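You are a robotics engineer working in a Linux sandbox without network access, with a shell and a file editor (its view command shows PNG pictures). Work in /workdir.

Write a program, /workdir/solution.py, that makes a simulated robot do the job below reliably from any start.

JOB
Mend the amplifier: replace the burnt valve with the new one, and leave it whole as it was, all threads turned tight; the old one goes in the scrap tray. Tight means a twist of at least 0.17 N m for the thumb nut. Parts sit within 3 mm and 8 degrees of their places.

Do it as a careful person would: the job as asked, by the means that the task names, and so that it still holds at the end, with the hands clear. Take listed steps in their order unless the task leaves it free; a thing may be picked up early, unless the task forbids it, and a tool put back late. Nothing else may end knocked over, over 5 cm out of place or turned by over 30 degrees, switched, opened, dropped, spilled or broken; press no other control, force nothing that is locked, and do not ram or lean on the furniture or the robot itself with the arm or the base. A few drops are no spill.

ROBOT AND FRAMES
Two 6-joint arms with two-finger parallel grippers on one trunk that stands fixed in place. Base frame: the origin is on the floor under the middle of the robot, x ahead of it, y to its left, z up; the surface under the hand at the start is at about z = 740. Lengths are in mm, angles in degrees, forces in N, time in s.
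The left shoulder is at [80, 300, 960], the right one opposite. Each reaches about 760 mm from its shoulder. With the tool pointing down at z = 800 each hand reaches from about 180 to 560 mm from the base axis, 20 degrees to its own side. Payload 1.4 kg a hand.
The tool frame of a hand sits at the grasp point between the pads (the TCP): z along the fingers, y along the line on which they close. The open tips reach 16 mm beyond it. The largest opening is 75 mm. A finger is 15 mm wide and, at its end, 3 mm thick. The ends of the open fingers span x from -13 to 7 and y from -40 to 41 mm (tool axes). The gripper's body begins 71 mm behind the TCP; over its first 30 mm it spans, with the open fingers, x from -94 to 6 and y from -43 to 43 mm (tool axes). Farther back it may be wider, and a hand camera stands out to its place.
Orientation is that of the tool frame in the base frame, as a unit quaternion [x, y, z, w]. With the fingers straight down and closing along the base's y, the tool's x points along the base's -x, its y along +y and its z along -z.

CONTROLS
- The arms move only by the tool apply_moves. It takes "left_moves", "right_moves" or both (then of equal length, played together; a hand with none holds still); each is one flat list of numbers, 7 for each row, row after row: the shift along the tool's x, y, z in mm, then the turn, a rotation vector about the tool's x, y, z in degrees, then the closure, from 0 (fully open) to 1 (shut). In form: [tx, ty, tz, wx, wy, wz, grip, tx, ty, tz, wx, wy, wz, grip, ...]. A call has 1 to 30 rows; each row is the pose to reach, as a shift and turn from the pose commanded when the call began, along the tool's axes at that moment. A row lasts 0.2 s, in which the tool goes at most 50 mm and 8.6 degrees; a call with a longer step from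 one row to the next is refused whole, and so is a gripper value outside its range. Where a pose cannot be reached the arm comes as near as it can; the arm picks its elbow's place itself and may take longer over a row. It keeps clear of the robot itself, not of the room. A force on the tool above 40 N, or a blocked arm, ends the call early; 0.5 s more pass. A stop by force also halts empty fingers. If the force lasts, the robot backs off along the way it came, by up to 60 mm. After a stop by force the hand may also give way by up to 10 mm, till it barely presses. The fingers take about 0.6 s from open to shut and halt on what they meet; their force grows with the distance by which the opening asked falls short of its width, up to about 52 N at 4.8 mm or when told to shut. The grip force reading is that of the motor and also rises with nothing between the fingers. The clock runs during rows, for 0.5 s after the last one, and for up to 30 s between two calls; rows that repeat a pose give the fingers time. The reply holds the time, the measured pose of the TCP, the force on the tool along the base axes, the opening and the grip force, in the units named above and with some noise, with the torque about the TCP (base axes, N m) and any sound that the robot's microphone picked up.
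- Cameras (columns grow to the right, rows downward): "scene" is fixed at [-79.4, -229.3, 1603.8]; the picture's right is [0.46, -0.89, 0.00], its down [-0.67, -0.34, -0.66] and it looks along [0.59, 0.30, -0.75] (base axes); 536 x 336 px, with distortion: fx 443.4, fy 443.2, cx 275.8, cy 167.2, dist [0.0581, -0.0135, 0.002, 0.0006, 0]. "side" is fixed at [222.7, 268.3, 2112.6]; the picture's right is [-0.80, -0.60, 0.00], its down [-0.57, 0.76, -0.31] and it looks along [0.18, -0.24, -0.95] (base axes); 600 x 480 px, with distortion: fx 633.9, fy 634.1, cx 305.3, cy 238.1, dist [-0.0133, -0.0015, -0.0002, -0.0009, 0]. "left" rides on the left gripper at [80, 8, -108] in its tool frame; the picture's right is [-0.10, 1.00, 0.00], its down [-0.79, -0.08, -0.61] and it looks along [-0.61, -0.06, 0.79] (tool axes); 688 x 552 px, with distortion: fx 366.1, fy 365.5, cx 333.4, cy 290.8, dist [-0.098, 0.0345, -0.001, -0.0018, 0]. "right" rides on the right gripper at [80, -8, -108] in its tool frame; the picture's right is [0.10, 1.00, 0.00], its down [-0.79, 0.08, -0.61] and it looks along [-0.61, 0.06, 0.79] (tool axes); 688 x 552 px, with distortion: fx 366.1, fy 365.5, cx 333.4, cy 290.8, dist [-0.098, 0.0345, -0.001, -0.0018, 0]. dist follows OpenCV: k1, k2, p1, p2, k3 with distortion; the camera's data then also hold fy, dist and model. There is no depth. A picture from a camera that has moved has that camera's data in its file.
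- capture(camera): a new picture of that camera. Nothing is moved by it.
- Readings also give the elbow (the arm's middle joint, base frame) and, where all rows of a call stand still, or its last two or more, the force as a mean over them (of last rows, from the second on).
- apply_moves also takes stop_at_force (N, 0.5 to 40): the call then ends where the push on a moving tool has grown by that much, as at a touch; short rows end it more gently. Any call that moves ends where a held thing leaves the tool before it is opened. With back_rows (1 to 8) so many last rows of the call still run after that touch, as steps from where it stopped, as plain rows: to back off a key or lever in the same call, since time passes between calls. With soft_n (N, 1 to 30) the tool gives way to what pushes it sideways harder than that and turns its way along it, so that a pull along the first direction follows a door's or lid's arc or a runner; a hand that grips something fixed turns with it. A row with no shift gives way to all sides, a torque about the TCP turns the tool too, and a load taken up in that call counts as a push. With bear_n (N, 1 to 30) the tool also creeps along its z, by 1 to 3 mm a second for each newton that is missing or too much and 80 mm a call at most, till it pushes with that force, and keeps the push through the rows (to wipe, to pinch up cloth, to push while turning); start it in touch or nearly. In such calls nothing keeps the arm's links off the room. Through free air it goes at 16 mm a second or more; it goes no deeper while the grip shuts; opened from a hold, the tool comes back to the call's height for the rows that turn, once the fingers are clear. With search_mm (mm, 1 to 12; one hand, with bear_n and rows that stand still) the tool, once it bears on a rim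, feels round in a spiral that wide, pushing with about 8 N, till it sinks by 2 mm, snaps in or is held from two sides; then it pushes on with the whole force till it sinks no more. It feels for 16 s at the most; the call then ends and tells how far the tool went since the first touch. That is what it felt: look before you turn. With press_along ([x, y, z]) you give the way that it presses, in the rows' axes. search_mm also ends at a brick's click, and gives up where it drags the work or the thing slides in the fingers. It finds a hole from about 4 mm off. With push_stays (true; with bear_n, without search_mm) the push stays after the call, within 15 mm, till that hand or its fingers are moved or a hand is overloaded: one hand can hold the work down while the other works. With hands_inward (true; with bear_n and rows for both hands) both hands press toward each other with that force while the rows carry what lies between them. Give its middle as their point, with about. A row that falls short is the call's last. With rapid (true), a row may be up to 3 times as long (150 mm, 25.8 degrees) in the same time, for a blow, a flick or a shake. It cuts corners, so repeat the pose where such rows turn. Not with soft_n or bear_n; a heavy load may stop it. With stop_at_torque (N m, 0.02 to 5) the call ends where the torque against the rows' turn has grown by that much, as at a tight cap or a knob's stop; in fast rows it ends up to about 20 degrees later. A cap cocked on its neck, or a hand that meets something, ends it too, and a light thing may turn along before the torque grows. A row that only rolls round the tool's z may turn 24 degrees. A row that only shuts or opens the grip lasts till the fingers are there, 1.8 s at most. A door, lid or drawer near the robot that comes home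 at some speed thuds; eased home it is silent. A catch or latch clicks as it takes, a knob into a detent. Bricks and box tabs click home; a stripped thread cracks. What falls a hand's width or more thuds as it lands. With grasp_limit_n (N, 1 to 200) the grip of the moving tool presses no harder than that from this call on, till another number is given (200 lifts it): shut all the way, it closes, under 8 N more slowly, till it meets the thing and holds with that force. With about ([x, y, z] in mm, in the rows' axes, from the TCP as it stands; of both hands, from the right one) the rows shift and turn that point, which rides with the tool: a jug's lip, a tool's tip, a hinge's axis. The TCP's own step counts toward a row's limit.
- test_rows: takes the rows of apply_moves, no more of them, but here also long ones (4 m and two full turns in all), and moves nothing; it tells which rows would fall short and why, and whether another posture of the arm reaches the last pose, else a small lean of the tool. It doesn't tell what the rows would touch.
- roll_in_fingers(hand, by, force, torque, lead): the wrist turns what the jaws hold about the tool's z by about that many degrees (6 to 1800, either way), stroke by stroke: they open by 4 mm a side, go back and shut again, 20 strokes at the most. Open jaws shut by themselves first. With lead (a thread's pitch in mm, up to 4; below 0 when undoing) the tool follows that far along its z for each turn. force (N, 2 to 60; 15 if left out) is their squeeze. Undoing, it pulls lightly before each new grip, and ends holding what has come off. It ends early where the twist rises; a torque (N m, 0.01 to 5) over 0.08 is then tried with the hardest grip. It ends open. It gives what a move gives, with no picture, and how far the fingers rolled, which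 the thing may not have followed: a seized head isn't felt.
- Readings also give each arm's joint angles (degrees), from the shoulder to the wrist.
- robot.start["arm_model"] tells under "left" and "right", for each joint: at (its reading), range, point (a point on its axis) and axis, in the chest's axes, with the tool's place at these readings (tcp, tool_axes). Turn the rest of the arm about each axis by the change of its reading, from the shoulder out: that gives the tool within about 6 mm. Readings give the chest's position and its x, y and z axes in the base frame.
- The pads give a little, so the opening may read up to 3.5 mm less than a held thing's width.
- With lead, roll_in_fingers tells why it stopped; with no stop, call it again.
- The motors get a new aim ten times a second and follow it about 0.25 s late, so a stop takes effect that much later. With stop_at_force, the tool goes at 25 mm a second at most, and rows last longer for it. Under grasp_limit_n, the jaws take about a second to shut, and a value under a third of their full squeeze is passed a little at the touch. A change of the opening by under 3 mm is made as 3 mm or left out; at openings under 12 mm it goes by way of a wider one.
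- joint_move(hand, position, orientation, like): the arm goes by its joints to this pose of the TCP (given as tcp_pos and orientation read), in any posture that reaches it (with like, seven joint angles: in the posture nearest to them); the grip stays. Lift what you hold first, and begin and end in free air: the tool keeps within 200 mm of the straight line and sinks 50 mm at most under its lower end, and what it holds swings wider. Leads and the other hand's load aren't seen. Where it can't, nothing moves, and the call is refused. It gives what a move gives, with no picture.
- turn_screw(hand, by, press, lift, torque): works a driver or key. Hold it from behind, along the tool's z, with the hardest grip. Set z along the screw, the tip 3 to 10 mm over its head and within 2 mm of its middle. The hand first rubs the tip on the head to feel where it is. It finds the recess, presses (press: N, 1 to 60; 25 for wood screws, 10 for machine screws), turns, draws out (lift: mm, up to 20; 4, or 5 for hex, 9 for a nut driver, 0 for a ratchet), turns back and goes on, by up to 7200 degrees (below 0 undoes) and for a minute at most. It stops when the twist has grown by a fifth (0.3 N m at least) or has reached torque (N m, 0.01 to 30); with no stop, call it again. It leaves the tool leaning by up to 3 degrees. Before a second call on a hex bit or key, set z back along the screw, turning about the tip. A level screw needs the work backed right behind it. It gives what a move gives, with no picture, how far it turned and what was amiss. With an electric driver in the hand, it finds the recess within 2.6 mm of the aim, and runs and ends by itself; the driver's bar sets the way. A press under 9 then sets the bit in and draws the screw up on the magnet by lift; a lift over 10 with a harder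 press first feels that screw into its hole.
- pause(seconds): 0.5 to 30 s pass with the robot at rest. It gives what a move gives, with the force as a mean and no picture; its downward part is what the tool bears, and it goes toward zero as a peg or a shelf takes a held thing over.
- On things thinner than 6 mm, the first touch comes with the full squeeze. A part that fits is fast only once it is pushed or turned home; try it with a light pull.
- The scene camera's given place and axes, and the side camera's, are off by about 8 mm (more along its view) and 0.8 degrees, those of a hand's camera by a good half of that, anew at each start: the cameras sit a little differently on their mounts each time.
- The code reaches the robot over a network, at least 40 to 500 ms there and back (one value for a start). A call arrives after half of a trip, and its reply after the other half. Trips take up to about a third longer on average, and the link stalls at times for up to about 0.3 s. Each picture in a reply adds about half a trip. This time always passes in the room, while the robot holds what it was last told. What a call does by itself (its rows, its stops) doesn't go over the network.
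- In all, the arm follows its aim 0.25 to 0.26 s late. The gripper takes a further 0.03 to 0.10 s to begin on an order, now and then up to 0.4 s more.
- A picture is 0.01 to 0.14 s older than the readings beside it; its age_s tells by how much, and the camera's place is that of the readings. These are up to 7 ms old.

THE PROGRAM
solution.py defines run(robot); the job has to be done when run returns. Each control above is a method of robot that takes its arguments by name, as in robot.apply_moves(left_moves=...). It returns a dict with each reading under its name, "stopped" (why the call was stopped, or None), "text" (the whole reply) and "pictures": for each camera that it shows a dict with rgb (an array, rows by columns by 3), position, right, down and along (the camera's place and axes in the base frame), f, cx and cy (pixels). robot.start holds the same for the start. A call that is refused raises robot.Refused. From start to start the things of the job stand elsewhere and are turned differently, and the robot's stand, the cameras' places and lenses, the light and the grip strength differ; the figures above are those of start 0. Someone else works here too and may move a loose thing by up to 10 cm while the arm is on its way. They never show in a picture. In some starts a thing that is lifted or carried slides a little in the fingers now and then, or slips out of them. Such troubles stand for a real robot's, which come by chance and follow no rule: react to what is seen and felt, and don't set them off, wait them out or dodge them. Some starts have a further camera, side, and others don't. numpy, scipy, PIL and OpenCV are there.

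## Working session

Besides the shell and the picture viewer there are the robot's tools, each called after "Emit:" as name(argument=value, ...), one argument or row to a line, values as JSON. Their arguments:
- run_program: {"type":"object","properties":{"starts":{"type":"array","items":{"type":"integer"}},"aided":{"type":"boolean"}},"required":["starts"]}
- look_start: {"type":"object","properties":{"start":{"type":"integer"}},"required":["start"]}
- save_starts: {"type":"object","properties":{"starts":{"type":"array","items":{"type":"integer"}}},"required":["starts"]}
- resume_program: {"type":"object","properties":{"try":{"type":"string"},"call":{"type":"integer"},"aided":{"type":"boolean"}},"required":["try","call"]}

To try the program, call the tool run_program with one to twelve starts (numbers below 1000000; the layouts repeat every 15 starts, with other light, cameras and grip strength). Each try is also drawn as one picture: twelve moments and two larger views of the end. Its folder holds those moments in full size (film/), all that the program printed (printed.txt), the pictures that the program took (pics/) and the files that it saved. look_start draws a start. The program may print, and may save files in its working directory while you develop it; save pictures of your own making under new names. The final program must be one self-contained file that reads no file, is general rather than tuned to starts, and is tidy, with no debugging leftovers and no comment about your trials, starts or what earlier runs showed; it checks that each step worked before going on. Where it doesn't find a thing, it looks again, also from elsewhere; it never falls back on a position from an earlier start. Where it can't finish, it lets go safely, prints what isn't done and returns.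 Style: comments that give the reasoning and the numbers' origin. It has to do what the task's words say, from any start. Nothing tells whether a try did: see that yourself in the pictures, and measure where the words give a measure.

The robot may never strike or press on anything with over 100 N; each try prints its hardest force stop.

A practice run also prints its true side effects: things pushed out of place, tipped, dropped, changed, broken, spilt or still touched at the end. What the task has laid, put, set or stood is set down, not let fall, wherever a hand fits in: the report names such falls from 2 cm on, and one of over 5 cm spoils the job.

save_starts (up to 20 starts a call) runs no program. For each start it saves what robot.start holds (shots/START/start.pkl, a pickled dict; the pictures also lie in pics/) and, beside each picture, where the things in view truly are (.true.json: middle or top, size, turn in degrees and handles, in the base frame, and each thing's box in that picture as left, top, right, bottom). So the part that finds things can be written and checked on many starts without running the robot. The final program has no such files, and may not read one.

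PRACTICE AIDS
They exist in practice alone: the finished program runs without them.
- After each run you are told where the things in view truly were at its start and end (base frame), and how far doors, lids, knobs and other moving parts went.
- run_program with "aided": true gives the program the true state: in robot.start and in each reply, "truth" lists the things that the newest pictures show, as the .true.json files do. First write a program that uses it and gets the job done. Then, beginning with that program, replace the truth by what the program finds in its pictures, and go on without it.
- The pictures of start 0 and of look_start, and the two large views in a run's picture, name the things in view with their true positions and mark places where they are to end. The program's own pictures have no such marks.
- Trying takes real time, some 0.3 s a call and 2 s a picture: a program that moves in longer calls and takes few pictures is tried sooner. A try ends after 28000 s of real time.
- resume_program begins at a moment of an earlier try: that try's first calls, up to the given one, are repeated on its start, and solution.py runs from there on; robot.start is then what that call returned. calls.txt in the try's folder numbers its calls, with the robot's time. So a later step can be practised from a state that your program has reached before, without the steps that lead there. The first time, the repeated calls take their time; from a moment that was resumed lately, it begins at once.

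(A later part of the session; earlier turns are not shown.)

```bash
cd /workdir && cat src/30_arm.py src/40_parts.py
```

```text
# ---------------------------------------------------------------- the arm

# Spheres round the moving parts; sizes are those of the task's text and of the hand's pictures.
# The shut finger on the +y side is a wedge: at each z of the tool, its far edge (x) and half its thickness.
FINGER_ROWS = [(14.5, -6, 1.5), (8, -10.5, 2.1), (0, -16, 2.7), (-10, -23, 3.5), (-20, -30, 5), (-32, -42, 6.7),
               (-46, -64, 8.7), (-60, -97, 11)]
FINGER_SPHERES = [((x, r, z), r) for z, far, r in FINGER_ROWS for x in np.linspace(6 - r, far + r, 4)]
# The hand and the arm: (frame of the chain, centre, radius).
ARM_SPHERES = ([(6, (x, y, -80), 17) for x in (-78, -56, -32, -8) for y in (-30, 0, 30)]
               + [(6, (-44, 0, z), 32) for z in (-105, -135, -166)]
               + [(6, (85, 0, -115), 21), (6, (50, 0, -113), 12), (6, (15, 0, -110), 12)]
               + [(3, (74, 0, 55), 42), (3, (0, 0, 0), 45), (3, (30, 0, 45), 38), (2, (0, 0, 0), 55)]
               + [(2, (x, 0, 60), 38) for x in (60, 120, 185)])
# What the hand's camera sees of a finger and of the rail behind it, as corners in the tool frame.
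FINGER_CORNERS = [(6, 0, 16), (6, 2.5, 16), (-5, 0, 16), (-5, 2.5, 16), (-50, 0, -40), (-90, 0, -61),
                  (-90, 24, -61), (4, 24, -61), (4, 0, -61), (4, 18, -38), (4, 0, -75), (4, 24, -75)]
FINGER_TIP = np.array([6.0, 1.8, 16.0])
FULL_OPENING = 75.0


def box_distance(points, pose, box):
    """Signed distance of points from a box."""
    p, spans = apply(inv(pose), points), np.reshape(box, (3, 2))
    d = np.maximum(spans[:, 0] - p, p - spans[:, 1])
    return norm(np.maximum(d, 0), axis=-1) + np.minimum(d.max(-1), 0)


def distance(points, obstacles):
    """Distance of points from the nearest of the obstacles (pose, box); what is beyond 120 mm doesn't matter."""
    least = np.full(points.shape[:-1], 120.0)
    for pose, box in obstacles:
        spans = np.reshape(box, (3, 2))
        offset = points - apply(pose, spans.mean(1))
        near = np.einsum("...i,...i->...", offset, offset) < (np.maximum(least, 0) + norm(np.diff(spans)) / 2) ** 2
        least[near] = np.minimum(least[near], box_distance(points[near], pose, box))
    return least


class Arm:
    """One arm.  Its readings are off by offsets of the joints, of its foot and of the hand, which
    are learnt from pictures; all poses that go in and out of this class are true ones."""

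    # Deviations of these offsets (six joints, foot, hand shift, hand turn) before any picture: the
    # task names 2 to 6 degrees for the hand, nearly all from the wrist.  The foot's yaw and level
    # place can't be told from the work's place, so they stay zero.
    UNKNOWN = np.array([0.01, 1, 1, 3, 3, 3, 0.01, 0.01, 6, 8, 8, 8, 0.5, 0.5, 0.5])
    # Play of the gears: a joint trails its motor by this much.
    BACKLASH = np.array([0.24, 0.08, 0.03, 0.03, 0.08, 0.1])
    # N m for a radian between aim and joint; they agree with the sag under the cage's weight.
    STIFFNESS = np.array([80, 80, 80, 10, 10, 10.0])
    # Stick and slip make a joint's smallest moves this uncertain.
    JERK = np.array([0.1, 0.2, 0.25, 0.1, 0.08, 0.06])

    def __init__(self, robot, hand):
        self.robot, self.hand = robot, hand
        self.errors = np.zeros(15)
        self.trail = np.zeros(6)
        self.read(robot.start)
        self.aim, self.sent = self.q.copy(), None    # sent: the aim with the effort, if it is known
        self.effort = np.zeros(3), np.zeros(3)       # force that the tool is to exert, and where in it
        self.closure = 0.0
        self.load = []    # spheres (centre, radius) of what is held, in the tool frame
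        self.given_mount = inv(self.reading) @ View(robot.start["pictures"][hand]).pose
        self.mount = self.given_mount.copy()    # the camera as seen from the real fingers
        # Friction stops each joint this far short of its aim, going down and going up.
        self.dead = np.array([[0.5, 1.2, 0.85, 0.9, 0.75, 0.75]] * 2)

    # -- readings and the error model

    def read(self, reply):
        side, key = SIDE[self.hand], self.hand + "_"
        j = reply[key + "joint angles"]
        joints = np.array([-side * j[0], j[1], j[3] - 90, j[4], side * (j[5] - 90), -side * j[6]])
        self.reading = frame(reply[key + "tcp_pos"], Rotation.from_quat(reply[key + "orientation"]).as_matrix())
        # The joints are rounded to 0.1 degree, which is up to a millimetre at the tool; its place is
        # read to 0.1 mm.  Least squares gets the best of both.
        model = forward(self.hand, joints)
        weight = 0.03 / np.array([0.1, 0.1, 0.1, 0.05, 0.05, 0.05])
        A = tool_slopes(self.hand, joints) * weight[:, None]
        q = joints + np.linalg.solve(A.T @ A + np.eye(6), A.T @ (weight * motion_of(self.reading @ inv(model), model[:3, 3])))
        if hasattr(self, "q"):
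            self.trail = np.clip(self.trail - (q - self.q), -self.BACKLASH, self.BACKLASH)
        self.q, self.reply = q, reply
        self.opening = reply[key + "opening"]

    def camera_pose(self, q, errors):
        return (frame(errors[6:9]) @ forward(self.hand, q + errors[:6])
                @ frame(errors[9:12], rot(*errors[12:])) @ self.given_mount)

    def hand_offset(self):
        return frame(self.errors[9:12], rot(*self.errors[12:])) @ self.given_mount @ inv(self.mount)

    def pose_at(self, q):
        return self.camera_pose(q, self.errors) @ inv(self.mount)

    @property
    def joints(self):
        return self.q + self.trail

    @property
    def pose(self):
        return self.pose_at(self.joints)

    def joints_for(self, poses):
        flange = frame(-self.errors[6:9]) @ np.asarray(poses) @ inv(self.hand_offset())
        return inverse(self.hand, flange) - self.errors[:6]

    def look(self):
        """A picture from the hand, placed by the error model, with the hand itself masked."""
        view = View(self.robot.capture(camera=self.hand)["pictures"][self.hand])
        view.pose = self.camera_pose(self.joints, self.errors)
        pose = self.pose
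        for side in (1, -1):
            corners = (np.array(FINGER_CORNERS) + (0, self.opening / 2 + self.closure * 1.5, 0)) * (1, side, 1)
            cv2.fillConvexPoly(view.hidden, cv2.convexHull(np.int32(view.project(apply(pose, corners)))), 1)
        rail = view.project(apply(pose, [(-70, -45, -64), (-70, 45, -64), (0, -45, -62), (0, 45, -62)]))
        view.hidden[int(rail[2:, 1].min()) - 8:] = 1
        margin = 7 if (self.mount != self.given_mount).any() else 45
        view.hidden = cv2.dilate(view.hidden, np.ones((margin, margin), np.uint8))
        return view

    # -- clearance

    def spheres(self, q, opening=None, load=None):
        """Centres (poses x spheres x 3) and radii of the fingers, the arm and the load."""
        half = (self.opening if opening is None else opening) / 2
        parts = [(6, (x, side * (y + half), z), r) for (x, y, z), r in FINGER_SPHERES for side in (1, -1)]
        parts += ARM_SPHERES + [(6, c, r) for c, r in (self.load if load is None else load)]
        frames = frame(self.errors[6:9]) @ chain(self.hand, np.atleast_2d(q) + self.errors[:6])
        frames[:, 6] = frames[:, 6] @ self.hand_offset()
        index, centres, radii = (np.array(part) for part in zip(*parts))
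        spread = np.zeros((len(index), 7, 4))
        spread[np.arange(len(index)), index] = np.c_[centres, np.ones(len(index))]
        return spread.reshape(-1, 28) @ frames[:, :, :3].swapaxes(2, 3).reshape(-1, 28, 3), radii

    def gaps(self, q, obstacles, opening=None, load=None):
        """Gap of each sphere to the obstacles (pose, box) and the table, for each set of joint angles."""
        q = np.atleast_2d(q)
        reached = slack(q) > 1
        centres, radii = self.spheres(q[reached], opening, load)
        gaps = np.full((len(q), len(radii)), -99.0)
        gaps[reached] = np.minimum(distance(centres, obstacles), centres[..., 2] - TABLE) - radii
        return gaps

    def clearance(self, q, obstacles, opening=None):
        return self.gaps(q, obstacles, opening).min(1)

    def merit(self, poses, obstacles, opening):
        """How good poses are to work in: 1 with room to spare; 0 or less with the finger tips 1.5 mm
        from an obstacle, the rest of the fingers 3 mm, the arm 7 mm, or a joint 3 degrees from its limit."""
        q = self.joints_for(poses).reshape(-1, 6)
        gaps = np.split(self.gaps(q, obstacles, opening, []), [len(FINGER_SPHERES), 2 * len(FINGER_SPHERES)], 1)
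        spare = [(gaps[0].min(1) - 1.5) / 2.5, (gaps[1].min(1) - 3) / 4, (gaps[2].min(1) - 7) / 7, (slack(q) - 3) / 5]
        return 1 - np.exp(-np.maximum(spare, -3)).sum(0).reshape(np.shape(poses)[:-2])

    def route(self, goal, obstacles, gap):
        """Joint waypoints to the goal: straight if that is clear, else by the shortest of many detours."""
        start = np.clip(self.q, LOW + 1.5, HIGH - 1.5)
        ends = self.clearance(np.array([start, goal]), obstacles)

        def clear(a, b, first, last):
            # Near its ends a way need not be clearer than these ends are.
            count = int(np.abs(b - a).max() / 2.5) + 2
            s = np.linspace(0, 1, count)
            need = np.minimum.reduce([gap + 0 * s, first - 2 + 1.2 * s * count, last - 2 + 1.2 * (1 - s) * count])
            return (self.clearance(a + s[:, None] * (b - a), obstacles) >= need).all()

        if clear(start, goal, *ends):
            return [goal]
        rng = np.random.default_rng(0)
        weight = np.array([1.5, 1.5, 1.2, 0.7, 0.6, 0.4])
        vias = (start + rng.random((1500, 1)) * (goal - start)
                + rng.normal(size=(1500, 6)) / weight * rng.uniform(4, 30, (1500, 1)))
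        vias = vias[self.clearance(vias, obstacles) > gap + 5]
        vias = vias[np.argsort(norm((vias - start) * weight, axis=1) + norm((vias - goal) * weight, axis=1))]
        outward, inward = [], []
        for via in vias[:150].tolist() + vias[150::4].tolist():
            via = np.array(via)
            out, back = clear(start, via, ends[0], 99), clear(via, goal, 99, ends[1])
            if out and back:
                return [via, goal]
            outward += [via] * int(out)
            inward += [via] * int(back)
        for a in outward[:25]:
            for b in inward[:25]:
                if clear(a, b, 99, 99):
                    return [a, b, goal]
        raise Trouble("no clear way for the arm")

    # -- moving

    def with_effort(self, aim):
        """The joints are springs: set off from the aim by this much, they exert the effort."""
        force, point = self.effort
        torques = np.degrees(tool_slopes(self.hand, aim, point)[:3]).T @ force / 1000
        return np.clip(aim + np.degrees(torques / self.STIFFNESS), LOW + 0.6, HIGH - 0.6)

    def send(self, aims, **options):
        """Play joint aims, one a row.  Steps that are too long for a row are split."""
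        if self.sent is None:
            self.renew_aim()
        poses, last = [], self.sent
        for aim in map(self.with_effort, aims):
            count = 1
            while True:
                part = forward(self.hand, np.linspace(last, aim, count + 1))
                steps = inv(part[:-1]) @ part[1:]
                if norm(steps[:, :3, 3], axis=1).max() < 40 and norm(rotvec(steps), axis=1).max() < 8.3:
                    break
                count += 1
            poses += list(part[1:])
            last = aim
        origin = forward(self.hand, self.sent)
        for first in range(0, len(poses), 30):
            steps = inv(origin) @ np.array(poses[first:first + 30])
            rows = np.c_[steps[:, :3, 3], rotvec(steps), np.full(len(steps), self.closure)]
            self.read(self.robot.apply_moves(**{self.hand + "_moves": rows.ravel().tolist()}, **options))
            origin = poses[first:first + 30][-1]
            if self.reply["stopped"] or "out of reach" in self.reply["text"]:
                self.aim, self.sent = self.q.copy(), None
                raise Trouble("the arm stopped: %s" % (self.reply["stopped"] or "out of reach"))
        self.aim, self.sent = aims[-1], last

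    def renew_aim(self):
        """Rows count from the last aim, which is unknown at the start and after a stop: set it anew."""
        here = forward(self.hand, self.q)
        self.sent = self.q.copy()
        self.read(self.robot.joint_move(hand=self.hand, position=here[:3, 3].tolist(),
                                        orientation=Rotation.from_matrix(here[:3, :3]).as_quat().tolist(),
                                        like=self.reply[self.hand + "_joint angles"]))

    @property
    def middle(self):
        """The aim, counted from the joints, that just bears the arm's weight."""
        return (self.dead[1] - self.dead[0]) / 2

    def lead(self, way):
        """How far the aim has to run ahead of joints that move the given way (-1 to 1 each)."""
        return way * np.where(way > 0, self.dead[1], self.dead[0])

    def run_joints(self, path, learn=True, **options):
        """Follow joint angles, with the aim ahead by the friction."""
        path = np.asarray(path)
        if not (slack(path) > -1).all():
            raise Trouble("a pose is out of reach")
        steps = np.diff(np.vstack([self.joints, path]), axis=0)
        way, trail, aims = np.zeros(6), self.trail, []
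        for q, step in zip(path, steps):
            way = np.clip(way + step / 0.12, -1, 1)
            trail = np.clip(trail - step, -self.BACKLASH, self.BACKLASH)
            aims.append(q - trail + self.lead(way))
        before = self.q
        self.send(aims + aims[-1:] * 2, **options)
        if learn:
            for j in np.flatnonzero((np.abs(way) == 1) & (way * (self.q - before) > 0.5)):
                short = np.clip(way[j] * (self.aim[j] - self.q[j]), 0, 2.2)
                self.dead[int(way[j] > 0), j] += 0.25 * (short - self.dead[int(way[j] > 0), j])

    def travel(self, goal, obstacles, gap=15):
        """Go to a pose through free air."""
        goal = self.joints_for(goal)
        if slack(goal) < 0:
            raise Trouble("a pose is out of reach")
        for q in self.route(goal, obstacles, gap):
            # The last bit is taken slowly, so that the joints don't coast past it.
            near = q - (q - self.joints) * min(0.5, 1.5 / max(np.abs(q - self.joints).max(), 1e-6))
            self.run_joints([near, q])

    def follow(self, poses, **options):
        self.run_joints(self.joints_for(poses), **options)

    def line(self, goal, step=8.0, **options):
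        """Go straight to a pose, step mm a row."""
        far = max(norm(goal[:3, 3] - self.pose[:3, 3]) / step, norm(rotvec(goal @ inv(self.pose))) / (0.6 * step))
        self.follow(blend(self.pose, goal, int(far) + 1), **options)

    def approach(self, goal, point=(0, 0, 0), **tolerances):
        """Go straight to a pose near other things.  On a long way the joints may run some
        millimetres past their aim, so the last 6 mm are a move of their own."""
        way = goal[:3, 3] - self.pose[:3, 3]
        if norm(way) > 9:
            self.line(frame(-6 * unit(way)) @ goal)
        self.line(goal, step=2)
        return self.settle(goal, point, **tolerances)

    def settle(self, goal, point=(0, 0, 0), level=0.4, height=1.6, turn=1.0, tries=8):
        """Nudge the tool onto a pose, till the given point of it is within the tolerances."""
        weight = 1 / np.array([level, level, height, turn, turn, turn])
        boost = np.zeros((2, 6))
        for attempt in range(tries + 1):
            miss = weight * motion_of(goal @ inv(self.pose), apply(self.pose, point))
            if attempt == tries or max(norm(miss[:2]), abs(miss[2]), norm(miss[3:])) < 1:
                break
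            # Each joint that moves adds its own jerk, so take the set that is likely to end nearest.
            J = tool_slopes(self.hand, self.q, point) * weight[:, None]
            plans = []
            for bits in range(1, 64):
                A = J * (bits >> np.arange(6) & 1)
                step = np.linalg.solve(A.T @ A + np.diag(0.1 * (A * A).sum(0) + 1e-6), A.T @ miss)
                plans.append((norm(miss - A @ step) ** 2 + norm(A * self.JERK) ** 2, step))
            step = min(plans, key=lambda plan: plan[0])[1]
            way, before = np.sign(step.round(4)), self.q
            step = step + np.abs(way) * (self.trail + way * self.BACKLASH)
            # A steady aim makes a joint stick and then jump.  A push of two rows moves it by about
            # 0.6 of what the push has beyond the friction, and can be as small as needed.
            side = (way > 0).astype(int), np.arange(6)
            push = np.where(way, step / 0.6 + self.lead(way) + way * boost[side], self.middle)
            self.send([before + push] * 2 + [before + step + self.middle] * 2)
            boost[side] += 0.8 * np.clip(way * (before + step - self.q), -0.3, 0.3)
        LOG("  settle", attempt, miss / weight)
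        return attempt < tries

    def relax(self):
        """Take the aim back to where the joints are, so that they push on nothing."""
        self.send([self.q + self.middle])

    def open_to(self, opening):
        self.closure = float(np.clip(1 - opening / FULL_OPENING, 0, 1))
        self.send([self.aim])

    def grip(self, force):
        """Shut with a limited force; returns the opening."""
        self.closure = 1.0
        self.send([self.q + self.middle] * 2, grasp_limit_n=force)
        return self.opening


# ---------------------------------------------------------------- the parts
# The amplifier's frame: origin on the floor under the middle socket, x to the right as one faces the
# knobs, y to the back.  All sizes were measured in hand-camera pictures.

DECK = 796.0
CHASSIS = [("red", (-130, 130, -38, 102, 748, 794)), ("cream", (-122.5, 122.5, -38.5, -38, 751.5, 791)),
           ("dark", (-111, -33.3, 58, 86, DECK, 857.5)), ("dark", (40.3, 104, 58, 86, DECK, 845.5)),
           ("steel", (4, 72, 14.8, DECK, 846)),
           (None, (-102, -42, 46, 98, DECK, 850)), (None, (48, 96, 46, 98, DECK, 840)),
           (None, (0, 20, -53, -38, 765, 785)), (None, (48, 68, -53, -38, 765, 785))]
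# Under the cage: two posts that end in studs, three sockets with a dot in front, two sound valves.
STUD_X = 101.0
STUD_TOP = 905.0
SOCKET = 799.0
INSIDE = ([("steel", (x, 0, r, z0, z1)) for x in (-STUD_X, STUD_X) for r, z0, z1 in ((4.5, DECK, 888), (3, 888, STUD_TOP))]
          + [("steel", (x, 0, 18, DECK, SOCKET)) for x in (-60, 0, 60)]
          + [("white", (x, -22, 1.8, DECK, DECK + 0.1)) for x in (-60, 0, 60)]
          + [(None, (-60, 0, 15.5, SOCKET, 857)), (None, (60, 0, 17, SOCKET, 867))])
# Flat tops of the transformers, where the nuts wait.
NUT_RESTS = [(-95, 72, 857.5), (-49, 72, 857.5), (55, 72, 845.5), (90, 72, 845.5)]

# The cage's frame is the amplifier's when it is in place.
CAGE_TOP = 890.0
HANDLE = np.array([0, 0, 918.0])
CAGE = [("dark", (-113, 113, -31, 31, DECK, CAGE_TOP)), (None, (-45, 45, -5.5, 5.5, CAGE_TOP, 924))]
SLOTS = [("slot", (s * x - 1.8, s * x + 1.8, -19, 19, CAGE_TOP, CAGE_TOP + 0.1))
         for s in (-1, 1) for x in (4, 12, 20, 28, 52, 60, 68, 76, 84)]

# A nut's frame is at the foot of its hub.
NUT = [("brass", (0, 0, 11.85, 5.5, 13.7)), ("bore", (0, 0, 3.25, 13.7, 13.8))]
NUT_HEAD = np.array([0, 0, 10.5])

# A valve's frame is at the bottom of its base, z toward the dome, the white line on the -y side.
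SPIGOT = 14.0
VALVE_MIDDLE = np.array([0, 0, 32.0])
VALVE_FOOT = [("black", (0, 0, 15.5, 0, 17)), ("black", (0, 0, 3.9, -SPIGOT, 0))]
NEW_VALVE = VALVE_FOOT + [("glass", (0, 0, 14.2, 17, 68)), (None, (0, 0, 12, 68, 77))]
BURNT_VALVE = VALVE_FOOT + [("bore", (0, 0, 14.2, 17, 68)), (None, (0, 0, 12, 68, 77))]

# The block with a hole in which a valve can stand, and the scrap tray.
STAND_TOP = 760.0
STAND = [("ply", (-28, 28, -28, 28, TABLE, STAND_TOP)), ("hole", (0, 0, 10.5, STAND_TOP, STAND_TOP + 0.1))]
TRAY_FLOOR = 744.0
TRAY = [("yellow", (-42.5, 42.5, -65, 65, TABLE, 766))]
TRAY_WALLS = [(x, x + 3, -65, 65, TABLE, 766) for x in (-42.5, 39.5)] + [(-42.5, 42.5, y, y + 3, TABLE, 766) for y in (-65, 62)]

# Of each thing: its solids; the point about which it is fitted; the spacing of its edge points; the
# least share of them that a true match finds; and, if it is carried, the spheres that stand for it,
# its weight, its width in the fingers and the opening with which they come to it.
VALVE = dict(middle=VALVE_MIDDLE, step=1.5, least=0.2, weight=0.4, width=28.5, opening=36,
             spheres=[((0, 0, -5), 10)] + [((0, 0, z), 15.5) for z in (9, 27, 45, 63)])
MODELS = {
    "chassis": dict(solids=CHASSIS + INSIDE, middle=(0, 0, 830), step=2.5, least=0.2),
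    "cage": dict(solids=CAGE + SLOTS, middle=(0, 0, 880), step=3.0, least=0.3, weight=2.85, width=9.5, opening=32,
                 spheres=[((x, y, z), 14) for x in np.linspace(-103, 103, 8) for y in (-20, 20) for z in (808, 843, 880)]),
    "nut": dict(solids=NUT, middle=NUT_HEAD, step=1.5, least=0.3, weight=0.3, width=23, opening=36, spheres=[((0, 0, 9), 12)]),
    "new valve": dict(solids=NEW_VALVE, **VALVE),
    "burnt valve": dict(solids=BURNT_VALVE, **VALVE),
    "stand": dict(solids=STAND, middle=(0, 0, STAND_TOP), step=2.0, least=0.35),
    "tray": dict(solids=TRAY, middle=(0, 0, 760), step=3.0, least=0.25),
}


class Thing(Body):
    """A body that the arm has to keep clear of."""

    def __init__(self, name, pose=None):
        self.name = name
        self.__dict__.update(MODELS[name])
        super().__init__(self.solids, pose, self.step)

    def boxes(self):
        if self.name == "tray":
            return [(self.pose, wall) for wall in TRAY_WALLS]
        sizes = [s if len(s) == 6 else (s[0] - s[2], s[0] + s[2], s[1] - s[2], s[1] + s[2], s[3], s[4])
                 for _, s in self.solids]
        return [(self.pose, s) for s in sizes if s[5] - s[4] > 3]

    def load(self, grasp):
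        """Its spheres in the tool frame; grasp is its pose there."""
        return [(apply(grasp, centre), radius) for centre, radius in self.spheres]

    def room(self, poses, obstacles):
        """Its gap to the obstacles in each of the poses."""
        centres, radii = (np.array(part) for part in zip(*self.spheres))
        points = centres @ poses[..., :3, :3].swapaxes(-1, -2) + poses[..., None, :3, 3]
        return (distance(points, obstacles) - radii).min(-1)


def lying(x, y, yaw):
    """A valve on the table, its dome toward yaw.  The base is wider than the glass, so the dome is lower."""
    return frame((x, y, TABLE + 15.3), rot(z=yaw) @ rot(y=91.4)) @ frame(-VALVE_MIDDLE)


# How a thing is sought on the table: its pose at a place, its footprint, the turns that differ, and
# its colour (brightness, red over green, green over blue, each less that of the wood).
SOUGHT = {
    "new valve": (lying, (-32, 36, -14, 14), range(0, 360, 6), lambda light, red, yellow: red + yellow < -0.5),
    "stand": (placed, (-28, 28, -28, 28), range(0, 90, 8), lambda light, red, yellow: (red < -0.1) & (yellow - red > 0.08) & (light > 0)),
    "tray": (placed, (-42, 42, -65, 65), range(0, 180, 4), lambda light, red, yellow: yellow - red > 0.45),
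}
```

```bash
cd /workdir && cat src/50_job.py
```

```text
# ---------------------------------------------------------------- finding things

def search(view, spots, model, footprint, share, turns, cell, spread, others=()):
    """The best fit (x, y, yaw, quality) of model(x, y, yaw) on the table, or None.  It is tried in all
    turns wherever spots of its colour cover the given share of its footprint."""
    low = np.array([50.0, -850.0])
    grid = np.histogram2d(*spots[:, :2].T, bins=[np.arange(low[0], 950, cell), np.arange(low[1], 850, cell)])[0]
    grid = (grid > 0).astype(np.float32)
    half = int(1.3 * np.abs(footprint).max() / cell) + 1
    tried = []
    for yaw in turns:
        corners = apply(placed(0, 0, yaw), [(footprint[i], footprint[j], 0) for i, j in ((0, 2), (1, 2), (1, 3), (0, 3))])
        kernel = np.zeros((2 * half + 1, 2 * half + 1), np.float32)
        cv2.fillConvexPoly(kernel, np.int32(corners[:, 1::-1] / cell + half + 0.5), 1)
        cover = cv2.filter2D(grid, -1, kernel / kernel.sum(), borderType=cv2.BORDER_CONSTANT)
        cells = np.argwhere(cover > share)
        # Places that lie near each other share one outline.
        for block in np.unique(cells // 28, axis=0):
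            places = low + cell * (cells[(cells // 28 == block).all(1)] + 0.5)
            middle = places.mean(0)
            outline = Outline(view, model(*middle, yaw), border=100)
            if len(outline.points) > 12:
                pixels = view.project(outline.points + np.c_[places - middle, 0 * places[:, 0]][:, None])
                blur = 2 if cell * view.K[0, 0] < 4 * norm(outline.points[0] - view.eye) else 4
                score = view.edge_score(pixels, outline.gradients(), blur) / np.sqrt(len(outline.points))
                tried.append((score.max(), *places[score.argmax()], yaw))
    fits = []
    for _, x, y, yaw in sorted(tried, reverse=True)[:8]:
        bodies = model(x, y, yaw)
        pivot = Outline(view, bodies, border=100).points.mean(0)
        found = fit(view, bodies, spread, pivot, others)
        if found:
            pose = found.motion @ placed(x, y, yaw)
            # With little of the outline in view, a good match means little.
            quality = found.support / max(found.seen.sum(), 0.6 * len(Outline(view, bodies, border=300).points), 12)
            fits.append((quality, *apply(pose, pivot[2] * UP)[:2], bearing(pose[:2, 0]), found))
    if not fits:
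        return None
    quality, x, y, yaw, found = max(fits, key=lambda f: f[0])
    SHOW("search", view, found)
    return x, y, yaw, quality


def find_amplifier(view):
    """Its chassis is the only large dark red thing.  The camera may be off by 8 mm and 0.8 degrees."""
    f = view.features
    red = (f[..., 1] - 0.9 * f[..., 2] > 0.35) & (view.hidden == 0)
    red = cv2.morphologyEx(red.astype(np.uint8), cv2.MORPH_OPEN, np.ones((2, 2), np.uint8))
    if not red.any():
        return None
    return search(view, view.at_height(np.argwhere(red)[:, ::-1], DECK - 10),
                  lambda x, y, yaw: closed_amplifier(placed(x, y, yaw), coarse=True), (-135, 135, -43, 107), 0.08,
                  range(0, 360, 6), 7.0, [8, 8, 8, 0.8, 0.8, 3])


def closed_amplifier(pose, coarse=False, step=7.0):
    if coarse:
        nuts = [("brass", (s * STUD_X, 0, 11.85, CAGE_TOP + 5.5, CAGE_TOP + 13.7)) for s in (1, -1)]
        return [Body(CHASSIS + CAGE + nuts, pose, step)]
    return [Body(CHASSIS, pose), Thing("cage", pose)] + [Body(NUT[:1], pose @ frame((s * STUD_X, 0, CAGE_TOP))) for s in (1, -1)]


def finger_tips(arm, views):
    """The camera's place relative to the open fingers, or None.  In the mean of many pictures the
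    background blurs to an even tone, and the two dark tips stand out."""
    grey = np.mean([view.rgb.mean(2) for view in views], 0).astype(np.float32)
    view = views[0]
    tips = [(FINGER_TIP + (0, FULL_OPENING / 2, 0)) * (1, side, 1) for side in (-1, 1)]
    pixels = []
    for u, v in view.project(apply(view.pose @ inv(arm.given_mount), tips)).astype(int):
        patch = cv2.resize(grey[v - 45:v + 55, u - 50:u + 50], None, fx=4, fy=4, interpolation=cv2.INTER_CUBIC)
        level = (np.percentile(patch[-40:], 10) + np.median(patch[:80])) / 2
        for _ in range(3):
            count, labels = cv2.connectedComponents((patch < level).astype(np.uint8))
            if count < 2:
                return None
            rows, columns = np.nonzero(labels == 1 + np.bincount(labels[-1], minlength=count)[1:].argmax())
            top = rows.min()
            middle = columns[rows < top + 12].mean()
            if not (24 < top < 370 and 12 < middle < 388):
                return None
            c = int(middle)
            level = (np.median(patch[top - 20:top - 8, c - 12:c + 12]) + np.median(patch[top + 14:top + 28, c - 4:c + 4])) / 2
        pixels.append((u - 50 + (middle + 0.5) / 4 - 0.5, v - 45 + top / 4 - 0.5))
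    rays = view.rays(pixels) @ view.pose[:3, :3] @ arm.given_mount[:3, :3].T
    a, b = rays * np.linalg.lstsq(np.c_[-rays[0], rays[1]], tips[1] - tips[0], rcond=None)[0][:, None]
    mount = frame((tips[0] + tips[1] - a - b) / 2, arm.given_mount[:3, :3])
    LOG("tips", np.array(pixels).ravel(), b - a, mount[:3, 3] - arm.given_mount[:3, 3], mount[:3, 3] - (frame(arm.errors[9:12], rot(*arm.errors[12:])) @ arm.given_mount)[:3, 3])
    if norm(b - a - tips[1] + tips[0]) < 1.6 and norm(mount[:3, 3] - arm.given_mount[:3, 3]) < 30:
        return mount
    return None


def white_line(view, valve):
    """The turn about its axis that brings the model's line onto the valve's, or None if that isn't seen."""
    angles = np.arange(360.0)
    normals = np.c_[np.sin(np.radians(angles)), -np.cos(np.radians(angles)), 0 * angles]
    points = apply(valve.pose, 15.8 * normals[:, None] + np.arange(4, 14.0)[:, None] * UP)
    facing = (unit(view.eye - points[:, 5]) * (normals @ valve.pose[:3, :3].T)).sum(1)
    pixels = view.project(points)
    grey = np.median(view.sample(view.smooth, pixels).mean(2), 1)
    # The line is 2 mm or 8 degrees wide with black on both sides; the sheen of lamps is much wider.
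    sides = np.maximum(np.roll(grey, 10), np.roll(grey, -10))
    ridge = np.log((grey + 10) / (sides + 10)) * (facing > 0.4 * facing.max()) * view.shows(pixels).all(1)
    peak = int(ridge.argmax())
    LOG("  line", peak, ridge[peak], facing[peak] / facing.max())
    if ridge[peak] < 0.35:
        return None
    around = np.arange(peak - 9, peak + 10)
    weights = np.maximum(grey[around % 360] - (grey[peak] + sides[peak]) / 2, 0)
    return float(wrap(weights @ around / weights.sum()))


def backed(poses, by=45.0):
    """Tool poses drawn back from a grip, half along the fingers and half up."""
    poses = np.array(poses)
    poses[..., :3, 3] += by * unit(UP - poses[..., :3, 2])
    return poses


def turned(pose, step):
    """A pose in all turns about its own z."""
    return np.asarray(pose)[..., None, :, :] @ np.array([placed(0, 0, yaw) for yaw in np.arange(0, 360, step)])


class Job:
    def __init__(self, robot):
        self.robot = robot
        self.arms = {hand: Arm(robot, hand) for hand in SIDE}
        self.arm = None
        self.amp = None
        self.things = []
        self.held, self.grasp = None, None    # the thing in the hand and its pose in the tool frame
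        self.rng = np.random.default_rng(0)
        # Points of the table round the amplifier (in its frame), and which of them were seen bare.
        self.ground = np.mgrid[-420:420:6, -360:230:6, TABLE:TABLE + 1].reshape(3, -1).T
        self.bare = np.zeros(len(self.ground), bool)

    # -- the room

    def obstacles(self, *but):
        """Boxes: the other arm, the robot's stand and mast, the leaflet, the wall and the things."""
        idle = next(arm for arm in self.arms.values() if arm is not self.arm)
        centres, radii = idle.spheres(idle.q)
        low, high = (centres[0] - radii[:, None]).min(0), (centres[0] + radii[:, None]).max(0)
        boxes = [(np.eye(4), np.c_[low, high].ravel()), (np.eye(4), (-150, 140, -450, 450, 0, 900)),
                 (np.eye(4), (-120, 40, -60, 60, 0, 1800)),
                 (self.amp, (-400, 700, 200, 600, TABLE, 1020)), (self.amp, (-900, -400, -900, 600, 0, 2000))]
        if not self.things:
            boxes.append((self.amp, (-130, 130, -53, 102, TABLE, 915)))
        return boxes + [box for thing in self.things if thing not in (self.held, *but) for box in thing.boxes()]

    def travel(self, goal):
        """Go through free air, above whatever small things lie about."""
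        self.arm.travel(goal, self.obstacles() + [(self.amp, (-900, 900, -900, 900, 0, TABLE + 20))])

    def outward(self, place):
        return bearing(place[:2] - shoulder(self.arm.hand)[:2])

    # -- looking

    def look(self):
        if self.held:
            self.held.pose = self.arm.pose @ self.grasp
        return self.arm.look()

    def in_sight(self, eye, points, *but):
        others = [thing for thing in self.things if thing not in but]
        return cast(others, eye, unit(points - eye))[0] > norm(points - eye, axis=1) - 3

    def view_of(self, target, direction=UP, thing=None, reach=(170, 260)):
        """A picture of a place, as nearly from the given direction as the arm allows."""
        arm, poses = self.arm, []
        for yaw, pitch, lean, far in self.rng.uniform((-115, -40, -35, reach[0]), (115, 45, 35, reach[1]), (1500, 4)):
            R = attitude(self.outward(target) + yaw, pitch, lean) @ arm.mount[:3, :3]
            poses.append(frame(target - far * unit(R @ (0, -0.42, 1)), R))    # above the finger tips
        eyes, poses = np.array(poses)[:, :3, 3], poses @ inv(arm.mount)
        q = arm.joints_for(poses)
        good = np.flatnonzero((slack(q) > 4) & (arm.clearance(q, self.obstacles()) > 25) & (poses[:, 2, 3] > TABLE + 70))
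        cost = [between(eyes[i] - target, direction) + 0.1 * np.abs(q[i] - arm.q).max() for i in good]
        for i in good[np.argsort(cost)]:
            if self.in_sight(eyes[i], target + 25 * np.array([heading(a) for a in (0, 90, 180, 270)]), thing).all():
                self.travel(poses[i])
                return self.look()
        raise Trouble("no place to look from")

    def match(self, view, things, spread, pivot, axes=np.eye(3)):
        """The motion that lays the things on the picture.  spread: how far they may be off, along
        and about the given axes."""
        others = [thing for thing in self.things if thing not in things]
        found = fit(view, things, np.kron(np.eye(2), axes) * spread, pivot, others, aloft=self.held in things)
        LOG("  match", things[0].name, found and (round(found.quality, 2), round(found.support), motion_of(found.motion, np.array(pivot))))
        SHOW("match", view, found)
        if not found or found.quality < things[0].least or found.support < 10:
            raise Trouble("the %s is not where it should be" % things[0].name)
        return found.motion

    def refit(self, view, thing, shift, turn):
        """Correct the pose of a thing that rests on something."""
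        spread = [shift, shift, 1.2, 0.3, 0.3, turn]
        thing.pose = self.match(view, [thing], spread, apply(thing.pose, thing.middle)) @ thing.pose

    def open_table(self, view, *but):
        """Which ground points a picture shows, and their colour features less those of the wood."""
        points = apply(self.amp, self.ground)
        pixels = view.project(points)
        seen = view.shows(pixels) & (unit(points - view.eye) @ view.pose[:3, 2] > 0.6) & (norm(points - view.eye, axis=1) < 520)
        seen[seen] = self.in_sight(view.eye, points[seen], *but)
        if seen.sum() < 100:
            raise Trouble("the table is hidden")
        colours = view.sample(view.features, pixels[seen])
        warmth = colours[:, 1] + colours[:, 2]
        return seen, colours - np.median(colours[warmth >= np.percentile(warmth, 40)], 0)

    def note_bare(self, view):
        seen, tint = self.open_table(view)
        # Shade and sheen change the wood's brightness and fade it, but keep its hue.
        self.bare[seen] = (np.abs(tint[:, 1] - tint[:, 2]) < 0.3) & (np.abs(tint[:, 1] + tint[:, 2]) < 0.62)

    def spot(self, view, thing):
        """Seek a thing all over the table in a picture; returns its pose or None."""
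        seen, tint = self.open_table(view, thing)
        pose, footprint, turns, coloured = SOUGHT[thing.name]
        spots = apply(self.amp, self.ground[seen][coloured(*tint.T)])
        # What is seen in front of the table lies nearer to the camera.
        spots += (view.eye - spots) * 15 / (view.eye[2] - TABLE)
        found = search(view, spots, lambda *place: [Body(thing.solids, pose(*place), 4.0)], footprint, 0.2, turns, 5.0,
                       [4, 4, 1, 0.2, 0.2, 4], [other for other in self.things if other is not thing])
        LOG("  spot", thing.name, found and (apply(inv(self.amp), (*found[:2], 0))[:2], round(wrap(found[2] - bearing(self.amp[:2, 0]))), round(found[3], 2)))
        return pose(*found[:3]) if found and found[3] > thing.least else None

    def sweep_table(self):
        """Pictures of the table round the amplifier."""
        for x, y in ((-200, -80), (-230, 80), (-40, -130), (-300, -150), (-130, -220), (110, -170), (-330, 30), (-190, 160)):
            try:
                view = self.view_of(apply(self.amp, (x, y, TABLE + 15)), reach=(240, 330))
                self.note_bare(view)
            except Trouble:
                continue
            yield view

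    def find(self, *missing):
        """Seek things that stand on the table."""
        missing = list(missing)
        self.things = [thing for thing in self.things if thing not in missing]
        for view in self.sweep_table():
            for thing in missing[:]:
                if (pose := self.spot(view, thing)) is not None:
                    thing.pose = pose
                    self.things.append(thing)
                    missing.remove(thing)
            if not missing:
                return
        raise Trouble("the %s is nowhere to be seen" % missing[0].name)

    def locate(self, thing):
        """Measure from near where a thing on the table is now; it may have been moved."""
        for attempt in range(3):
            if thing not in self.things:
                self.find(thing)
            view = self.view_of(apply(thing.pose, thing.middle), thing=thing)
            try:
                return self.refit(view, thing, 4, 4)
            except Trouble:
                if attempt or (pose := self.spot(view, thing)) is None:
                    self.things.remove(thing)
                else:
                    thing.pose = pose
        raise Trouble("the %s can't be made out" % thing.name)

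    def free_places(self, thing, places):
        """The gap round a thing in each of some places on the table, to obstacles and to what isn't bare."""
        # A single cell that looks odd among bare ones is grain.
        bare = self.bare.reshape(len(np.unique(self.ground[:, 0])), -1).astype(np.uint8)
        gaps = 6 * cv2.distanceTransform(np.pad(cv2.medianBlur(bare, 3), 1), cv2.DIST_L2, 5)
        centres, radii = (np.array(part) for part in zip(*thing.spheres))
        points = np.einsum("nij,sj->nsi", (inv(self.amp) @ places)[:, :2], np.c_[centres, np.ones(len(radii))])
        cells = np.clip(np.int32((points - self.ground[0, :2]) / 6 + 1.5), 0, np.array(gaps.shape) - 1)
        return np.minimum((gaps[cells[..., 0], cells[..., 1]] - radii).min(1), thing.room(places, self.obstacles(thing)))

    # -- choosing grips

    def rate(self, poses, thing, lift):
        """Merit of tool poses for taking or leaving a thing, with the ways back from there and up."""
        merit, obstacles = np.where(poses[..., 2, 2] < -0.3, 1.0, -9.0), self.obstacles(thing)
        for way in (poses, backed(poses), raised(poses, lift)):
            good = merit > -1
            if good.any():
                merit[good] = np.minimum(merit[good], self.arm.merit(way[good], obstacles, thing.opening))
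        return merit

    def best_place(self, thing, grasp, places, lift, costs=0.0):
        """Of the places (arranged in any shape) for a thing that is held so, the best with its merit."""
        merit = self.rate(places @ inv(grasp), thing, lift) - costs
        best = np.unravel_index(merit.argmax(), merit.shape)
        return merit[best], places[best]

    def best_hold(self, thing, holds, hold_costs, places, lifts, place_costs=0.0):
        """The best way to take a thing so that it can be put in one of the places, and its merit.
        holds: tool poses in the thing's frame; those in one row serve equally well for the places."""
        taking = self.rate(thing.pose @ holds, thing, lifts[0])
        best = -9.0, None
        for row in np.argsort(hold_costs - taking.max(1))[:40]:
            if taking[row].max() - hold_costs[row] <= max(best[0], -1):
                break
            hold = holds[row, taking[row].argmax()]
            putting = self.best_place(thing, inv(hold), places, lifts[1], place_costs)[0]
            best = max(best, (min(taking[row].max(), putting) - hold_costs[row], hold), key=lambda b: b[0])
        LOG("  hold", thing.name, best[0], best[1] is not None and (best[1][:3, 3], best[1][:3, 2]))
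        return best

    # -- handling

    def take(self, thing):
        self.held, self.grasp = thing, inv(self.arm.pose) @ thing.pose
        self.arm.load = thing.load(self.grasp)
        self.press(-thing.weight)

    def press(self, force):
        """From the next move on, push the held thing down (or draw it up) with this force."""
        self.arm.effort = -force * UP, apply(self.grasp, self.held.middle)

    def let_go(self):
        self.held.pose = self.arm.pose @ self.grasp
        self.press(0)
        self.arm.relax()
        self.arm.open_to(self.held.opening)
        self.held, self.arm.load = None, []

    def rise(self, height):
        self.arm.line(raised(self.arm.pose, height), learn=False)

    def back_off(self):
        self.arm.line(backed(self.arm.pose), learn=False)

    def pick(self, thing, hold, force, turn=2.0):
        arm = self.arm
        arm.open_to(thing.opening)
        self.travel(backed(thing.pose @ hold))
        self.refit(self.look(), thing, 2, turn)
        arm.approach(thing.pose @ hold, level=0.8, height=1.2, turn=1.5)
        width = arm.grip(force)
        LOG("  grip", thing.name, width)
        self.take(thing)
        if abs(width - thing.width) > 3.5:
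            raise Trouble("the fingers missed the %s" % thing.name)

    def check_grasp(self, shift=3.0, turn=4.0):
        """Measure how the held thing lies in the fingers: it can only slide and turn between the pads."""
        thing, view = self.held, self.look()
        if abs(self.arm.opening - thing.width) > 3.5:
            raise Trouble("the %s has slipped out of the fingers" % thing.name)
        spread = [shift, 0.7, shift, 0.7, turn, 0.7]
        thing.pose = self.match(view, [thing], spread, self.arm.pose[:3, 3], self.arm.pose[:3, :3]) @ thing.pose
        self.take(thing)
        return view

    def set_down(self, place):
        """Put the held thing on something flat."""
        arm = self.arm
        self.travel(raised(place, 30) @ inv(self.grasp))
        self.check_grasp()
        down = place @ inv(self.grasp)
        arm.approach(raised(down, 5), level=1.0, height=2.5, turn=1.5)
        self.press(2)
        arm.line(raised(down, -2), step=1.5, learn=False)
        LOG("  set down", motion_of(arm.pose @ inv(down), down[:3, 3]))
        self.let_go()
        self.back_off()

    # -- getting to know the place

    def find_work(self):
        for arm in self.arms.values():
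            arm.sent = arm.q    # unknown, but near enough for a move that is a plain shift
            arm.line(raised(arm.pose, 985 - arm.pose[2, 3]), step=25, learn=False)
            arm.sent = None
        found = []
        for camera in ("scene", "side"):
            if camera in self.robot.start["pictures"]:
                found.append(find_amplifier(View(self.robot.capture(camera=camera)["pictures"][camera])))
        self.amp = placed(*max(filter(None, found), key=lambda f: f[3])[:3])
        LOG("amp", found)
        self.arm = min(self.arms.values(), key=lambda arm: norm(shoulder(arm.hand)[:2] - self.amp[:2, 3]))

    def calibrate(self):
        """Learn the arm's errors and the amplifier's place together, from pictures in varied postures."""
        arm, rough = self.arm, self.amp
        deviation = np.r_[arm.UNKNOWN, 18, 18, 3]
        # What no offset explains (flex and play) is about half a millimetre and 0.13 degrees.
        scatter = np.diag(np.array([0.5, 0.5, 0.6, 0.13, 0.13, 0.15]) ** 2)
        pivot = np.array([0, 0, 860.0])

        def seen_amp(q, x):
            return inv(arm.camera_pose(q, x[:15])) @ rough @ placed(*x[15:])

        def slopes(q, x):
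            back = inv(seen_amp(q, x))
            return np.transpose([motion_of(back @ seen_amp(q, x + d), pivot) for d in 0.01 * np.eye(18)]) / 0.01

        x, covariance, sightings, views = np.zeros(18), np.diag(deviation ** 2), [], []
        rng = np.random.default_rng(0)
        for number in range(16):
            if len(sightings) >= 9 and (mount := finger_tips(arm, views)) is not None:
                arm.mount = mount
                self.chassis = Thing("chassis", self.amp)
                self.cage = Thing("cage", self.amp)
                self.nuts = [Thing("nut", self.amp @ frame((side * STUD_X, 0, CAGE_TOP))) for side in (1, -1)]
                self.old = Thing("burnt valve", raised(self.amp, SOCKET))
                self.things = [self.chassis, self.cage, self.old, *self.nuts]
                return
            # Of some postures that show the amplifier above the fingers, take the one that tells most.
            poses = []
            for _ in range(500):
                out = bearing(self.amp[:2, 3] - shoulder(arm.hand)[:2])
                R = attitude(out + rng.uniform(-95, 95), rng.uniform(-5, 45), rng.uniform(-30, 30)) @ arm.mount[:3, :3]
                ray = R @ (rng.uniform(-0.15, 0.15), rng.uniform(-0.45, -0.3), 1)
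                eye = apply(self.amp, (rng.uniform(-40, 40), 15, 850)) - rng.uniform(190, 260) * ray
                poses.append(frame(eye, R) @ inv(arm.mount))
            qs, gap = arm.joints_for(poses), 30 if sightings else 55
            good = np.flatnonzero((arm.clearance(qs, self.obstacles()) > gap) & (slack(qs) > 5)
                                  & ((poses @ arm.mount)[:, 2, 3] > 960))[:25]
            gains = [np.linalg.slogdet((J := slopes(qs[i], x)) @ covariance @ J.T + scatter)[1]
                     - 0.002 * np.abs(qs[i] - arm.q).max() for i in good]
            arm.travel(poses[good[np.argmax(gains)]], self.obstacles(), gap - 5)
            view, q = arm.look(), arm.joints
            views.append(view)
            # Fit in the amplifier's frame, where the pose's uncertainty is known.
            view.pose = inv(seen_amp(q, x))
            J = slopes(q, x)
            spread = np.linalg.cholesky(J @ covariance @ J.T + 4 * scatter)
            found = fit(view, closed_amplifier(np.eye(4)), spread, pivot)
            LOG("cal", q.round(), found and (round(found.quality, 2), round(found.support), found.z))
            SHOW("cal", view, found)
            if not found or found.quality < 0.3 or found.support < 60:
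                continue
            sightings.append((q, seen_amp(q, x) @ found.motion, inv(inv(found.information + 1e-3 * np.eye(6)) + scatter)))
            for _ in range(3):
                H, g = np.diag(deviation ** -2.0), -x / deviation ** 2
                for q, seen, weight in sightings:
                    J, miss = slopes(q, x), motion_of(inv(seen_amp(q, x)) @ seen, pivot)
                    weight = weight / (1 + miss @ weight @ miss / 30) if len(sightings) > 3 else weight
                    H, g = H + J.T @ weight @ J, g + J.T @ weight @ miss
                covariance = inv(H)
                x = x + covariance @ g
            arm.errors, self.amp = x[:15], rough @ placed(*x[15:])
            LOG("   x", x, np.array([motion_of(inv(seen_amp(q, x)) @ seen, pivot) for q, seen, _ in sightings]).std(0))
        raise Trouble("could not measure the arm against the amplifier")
```

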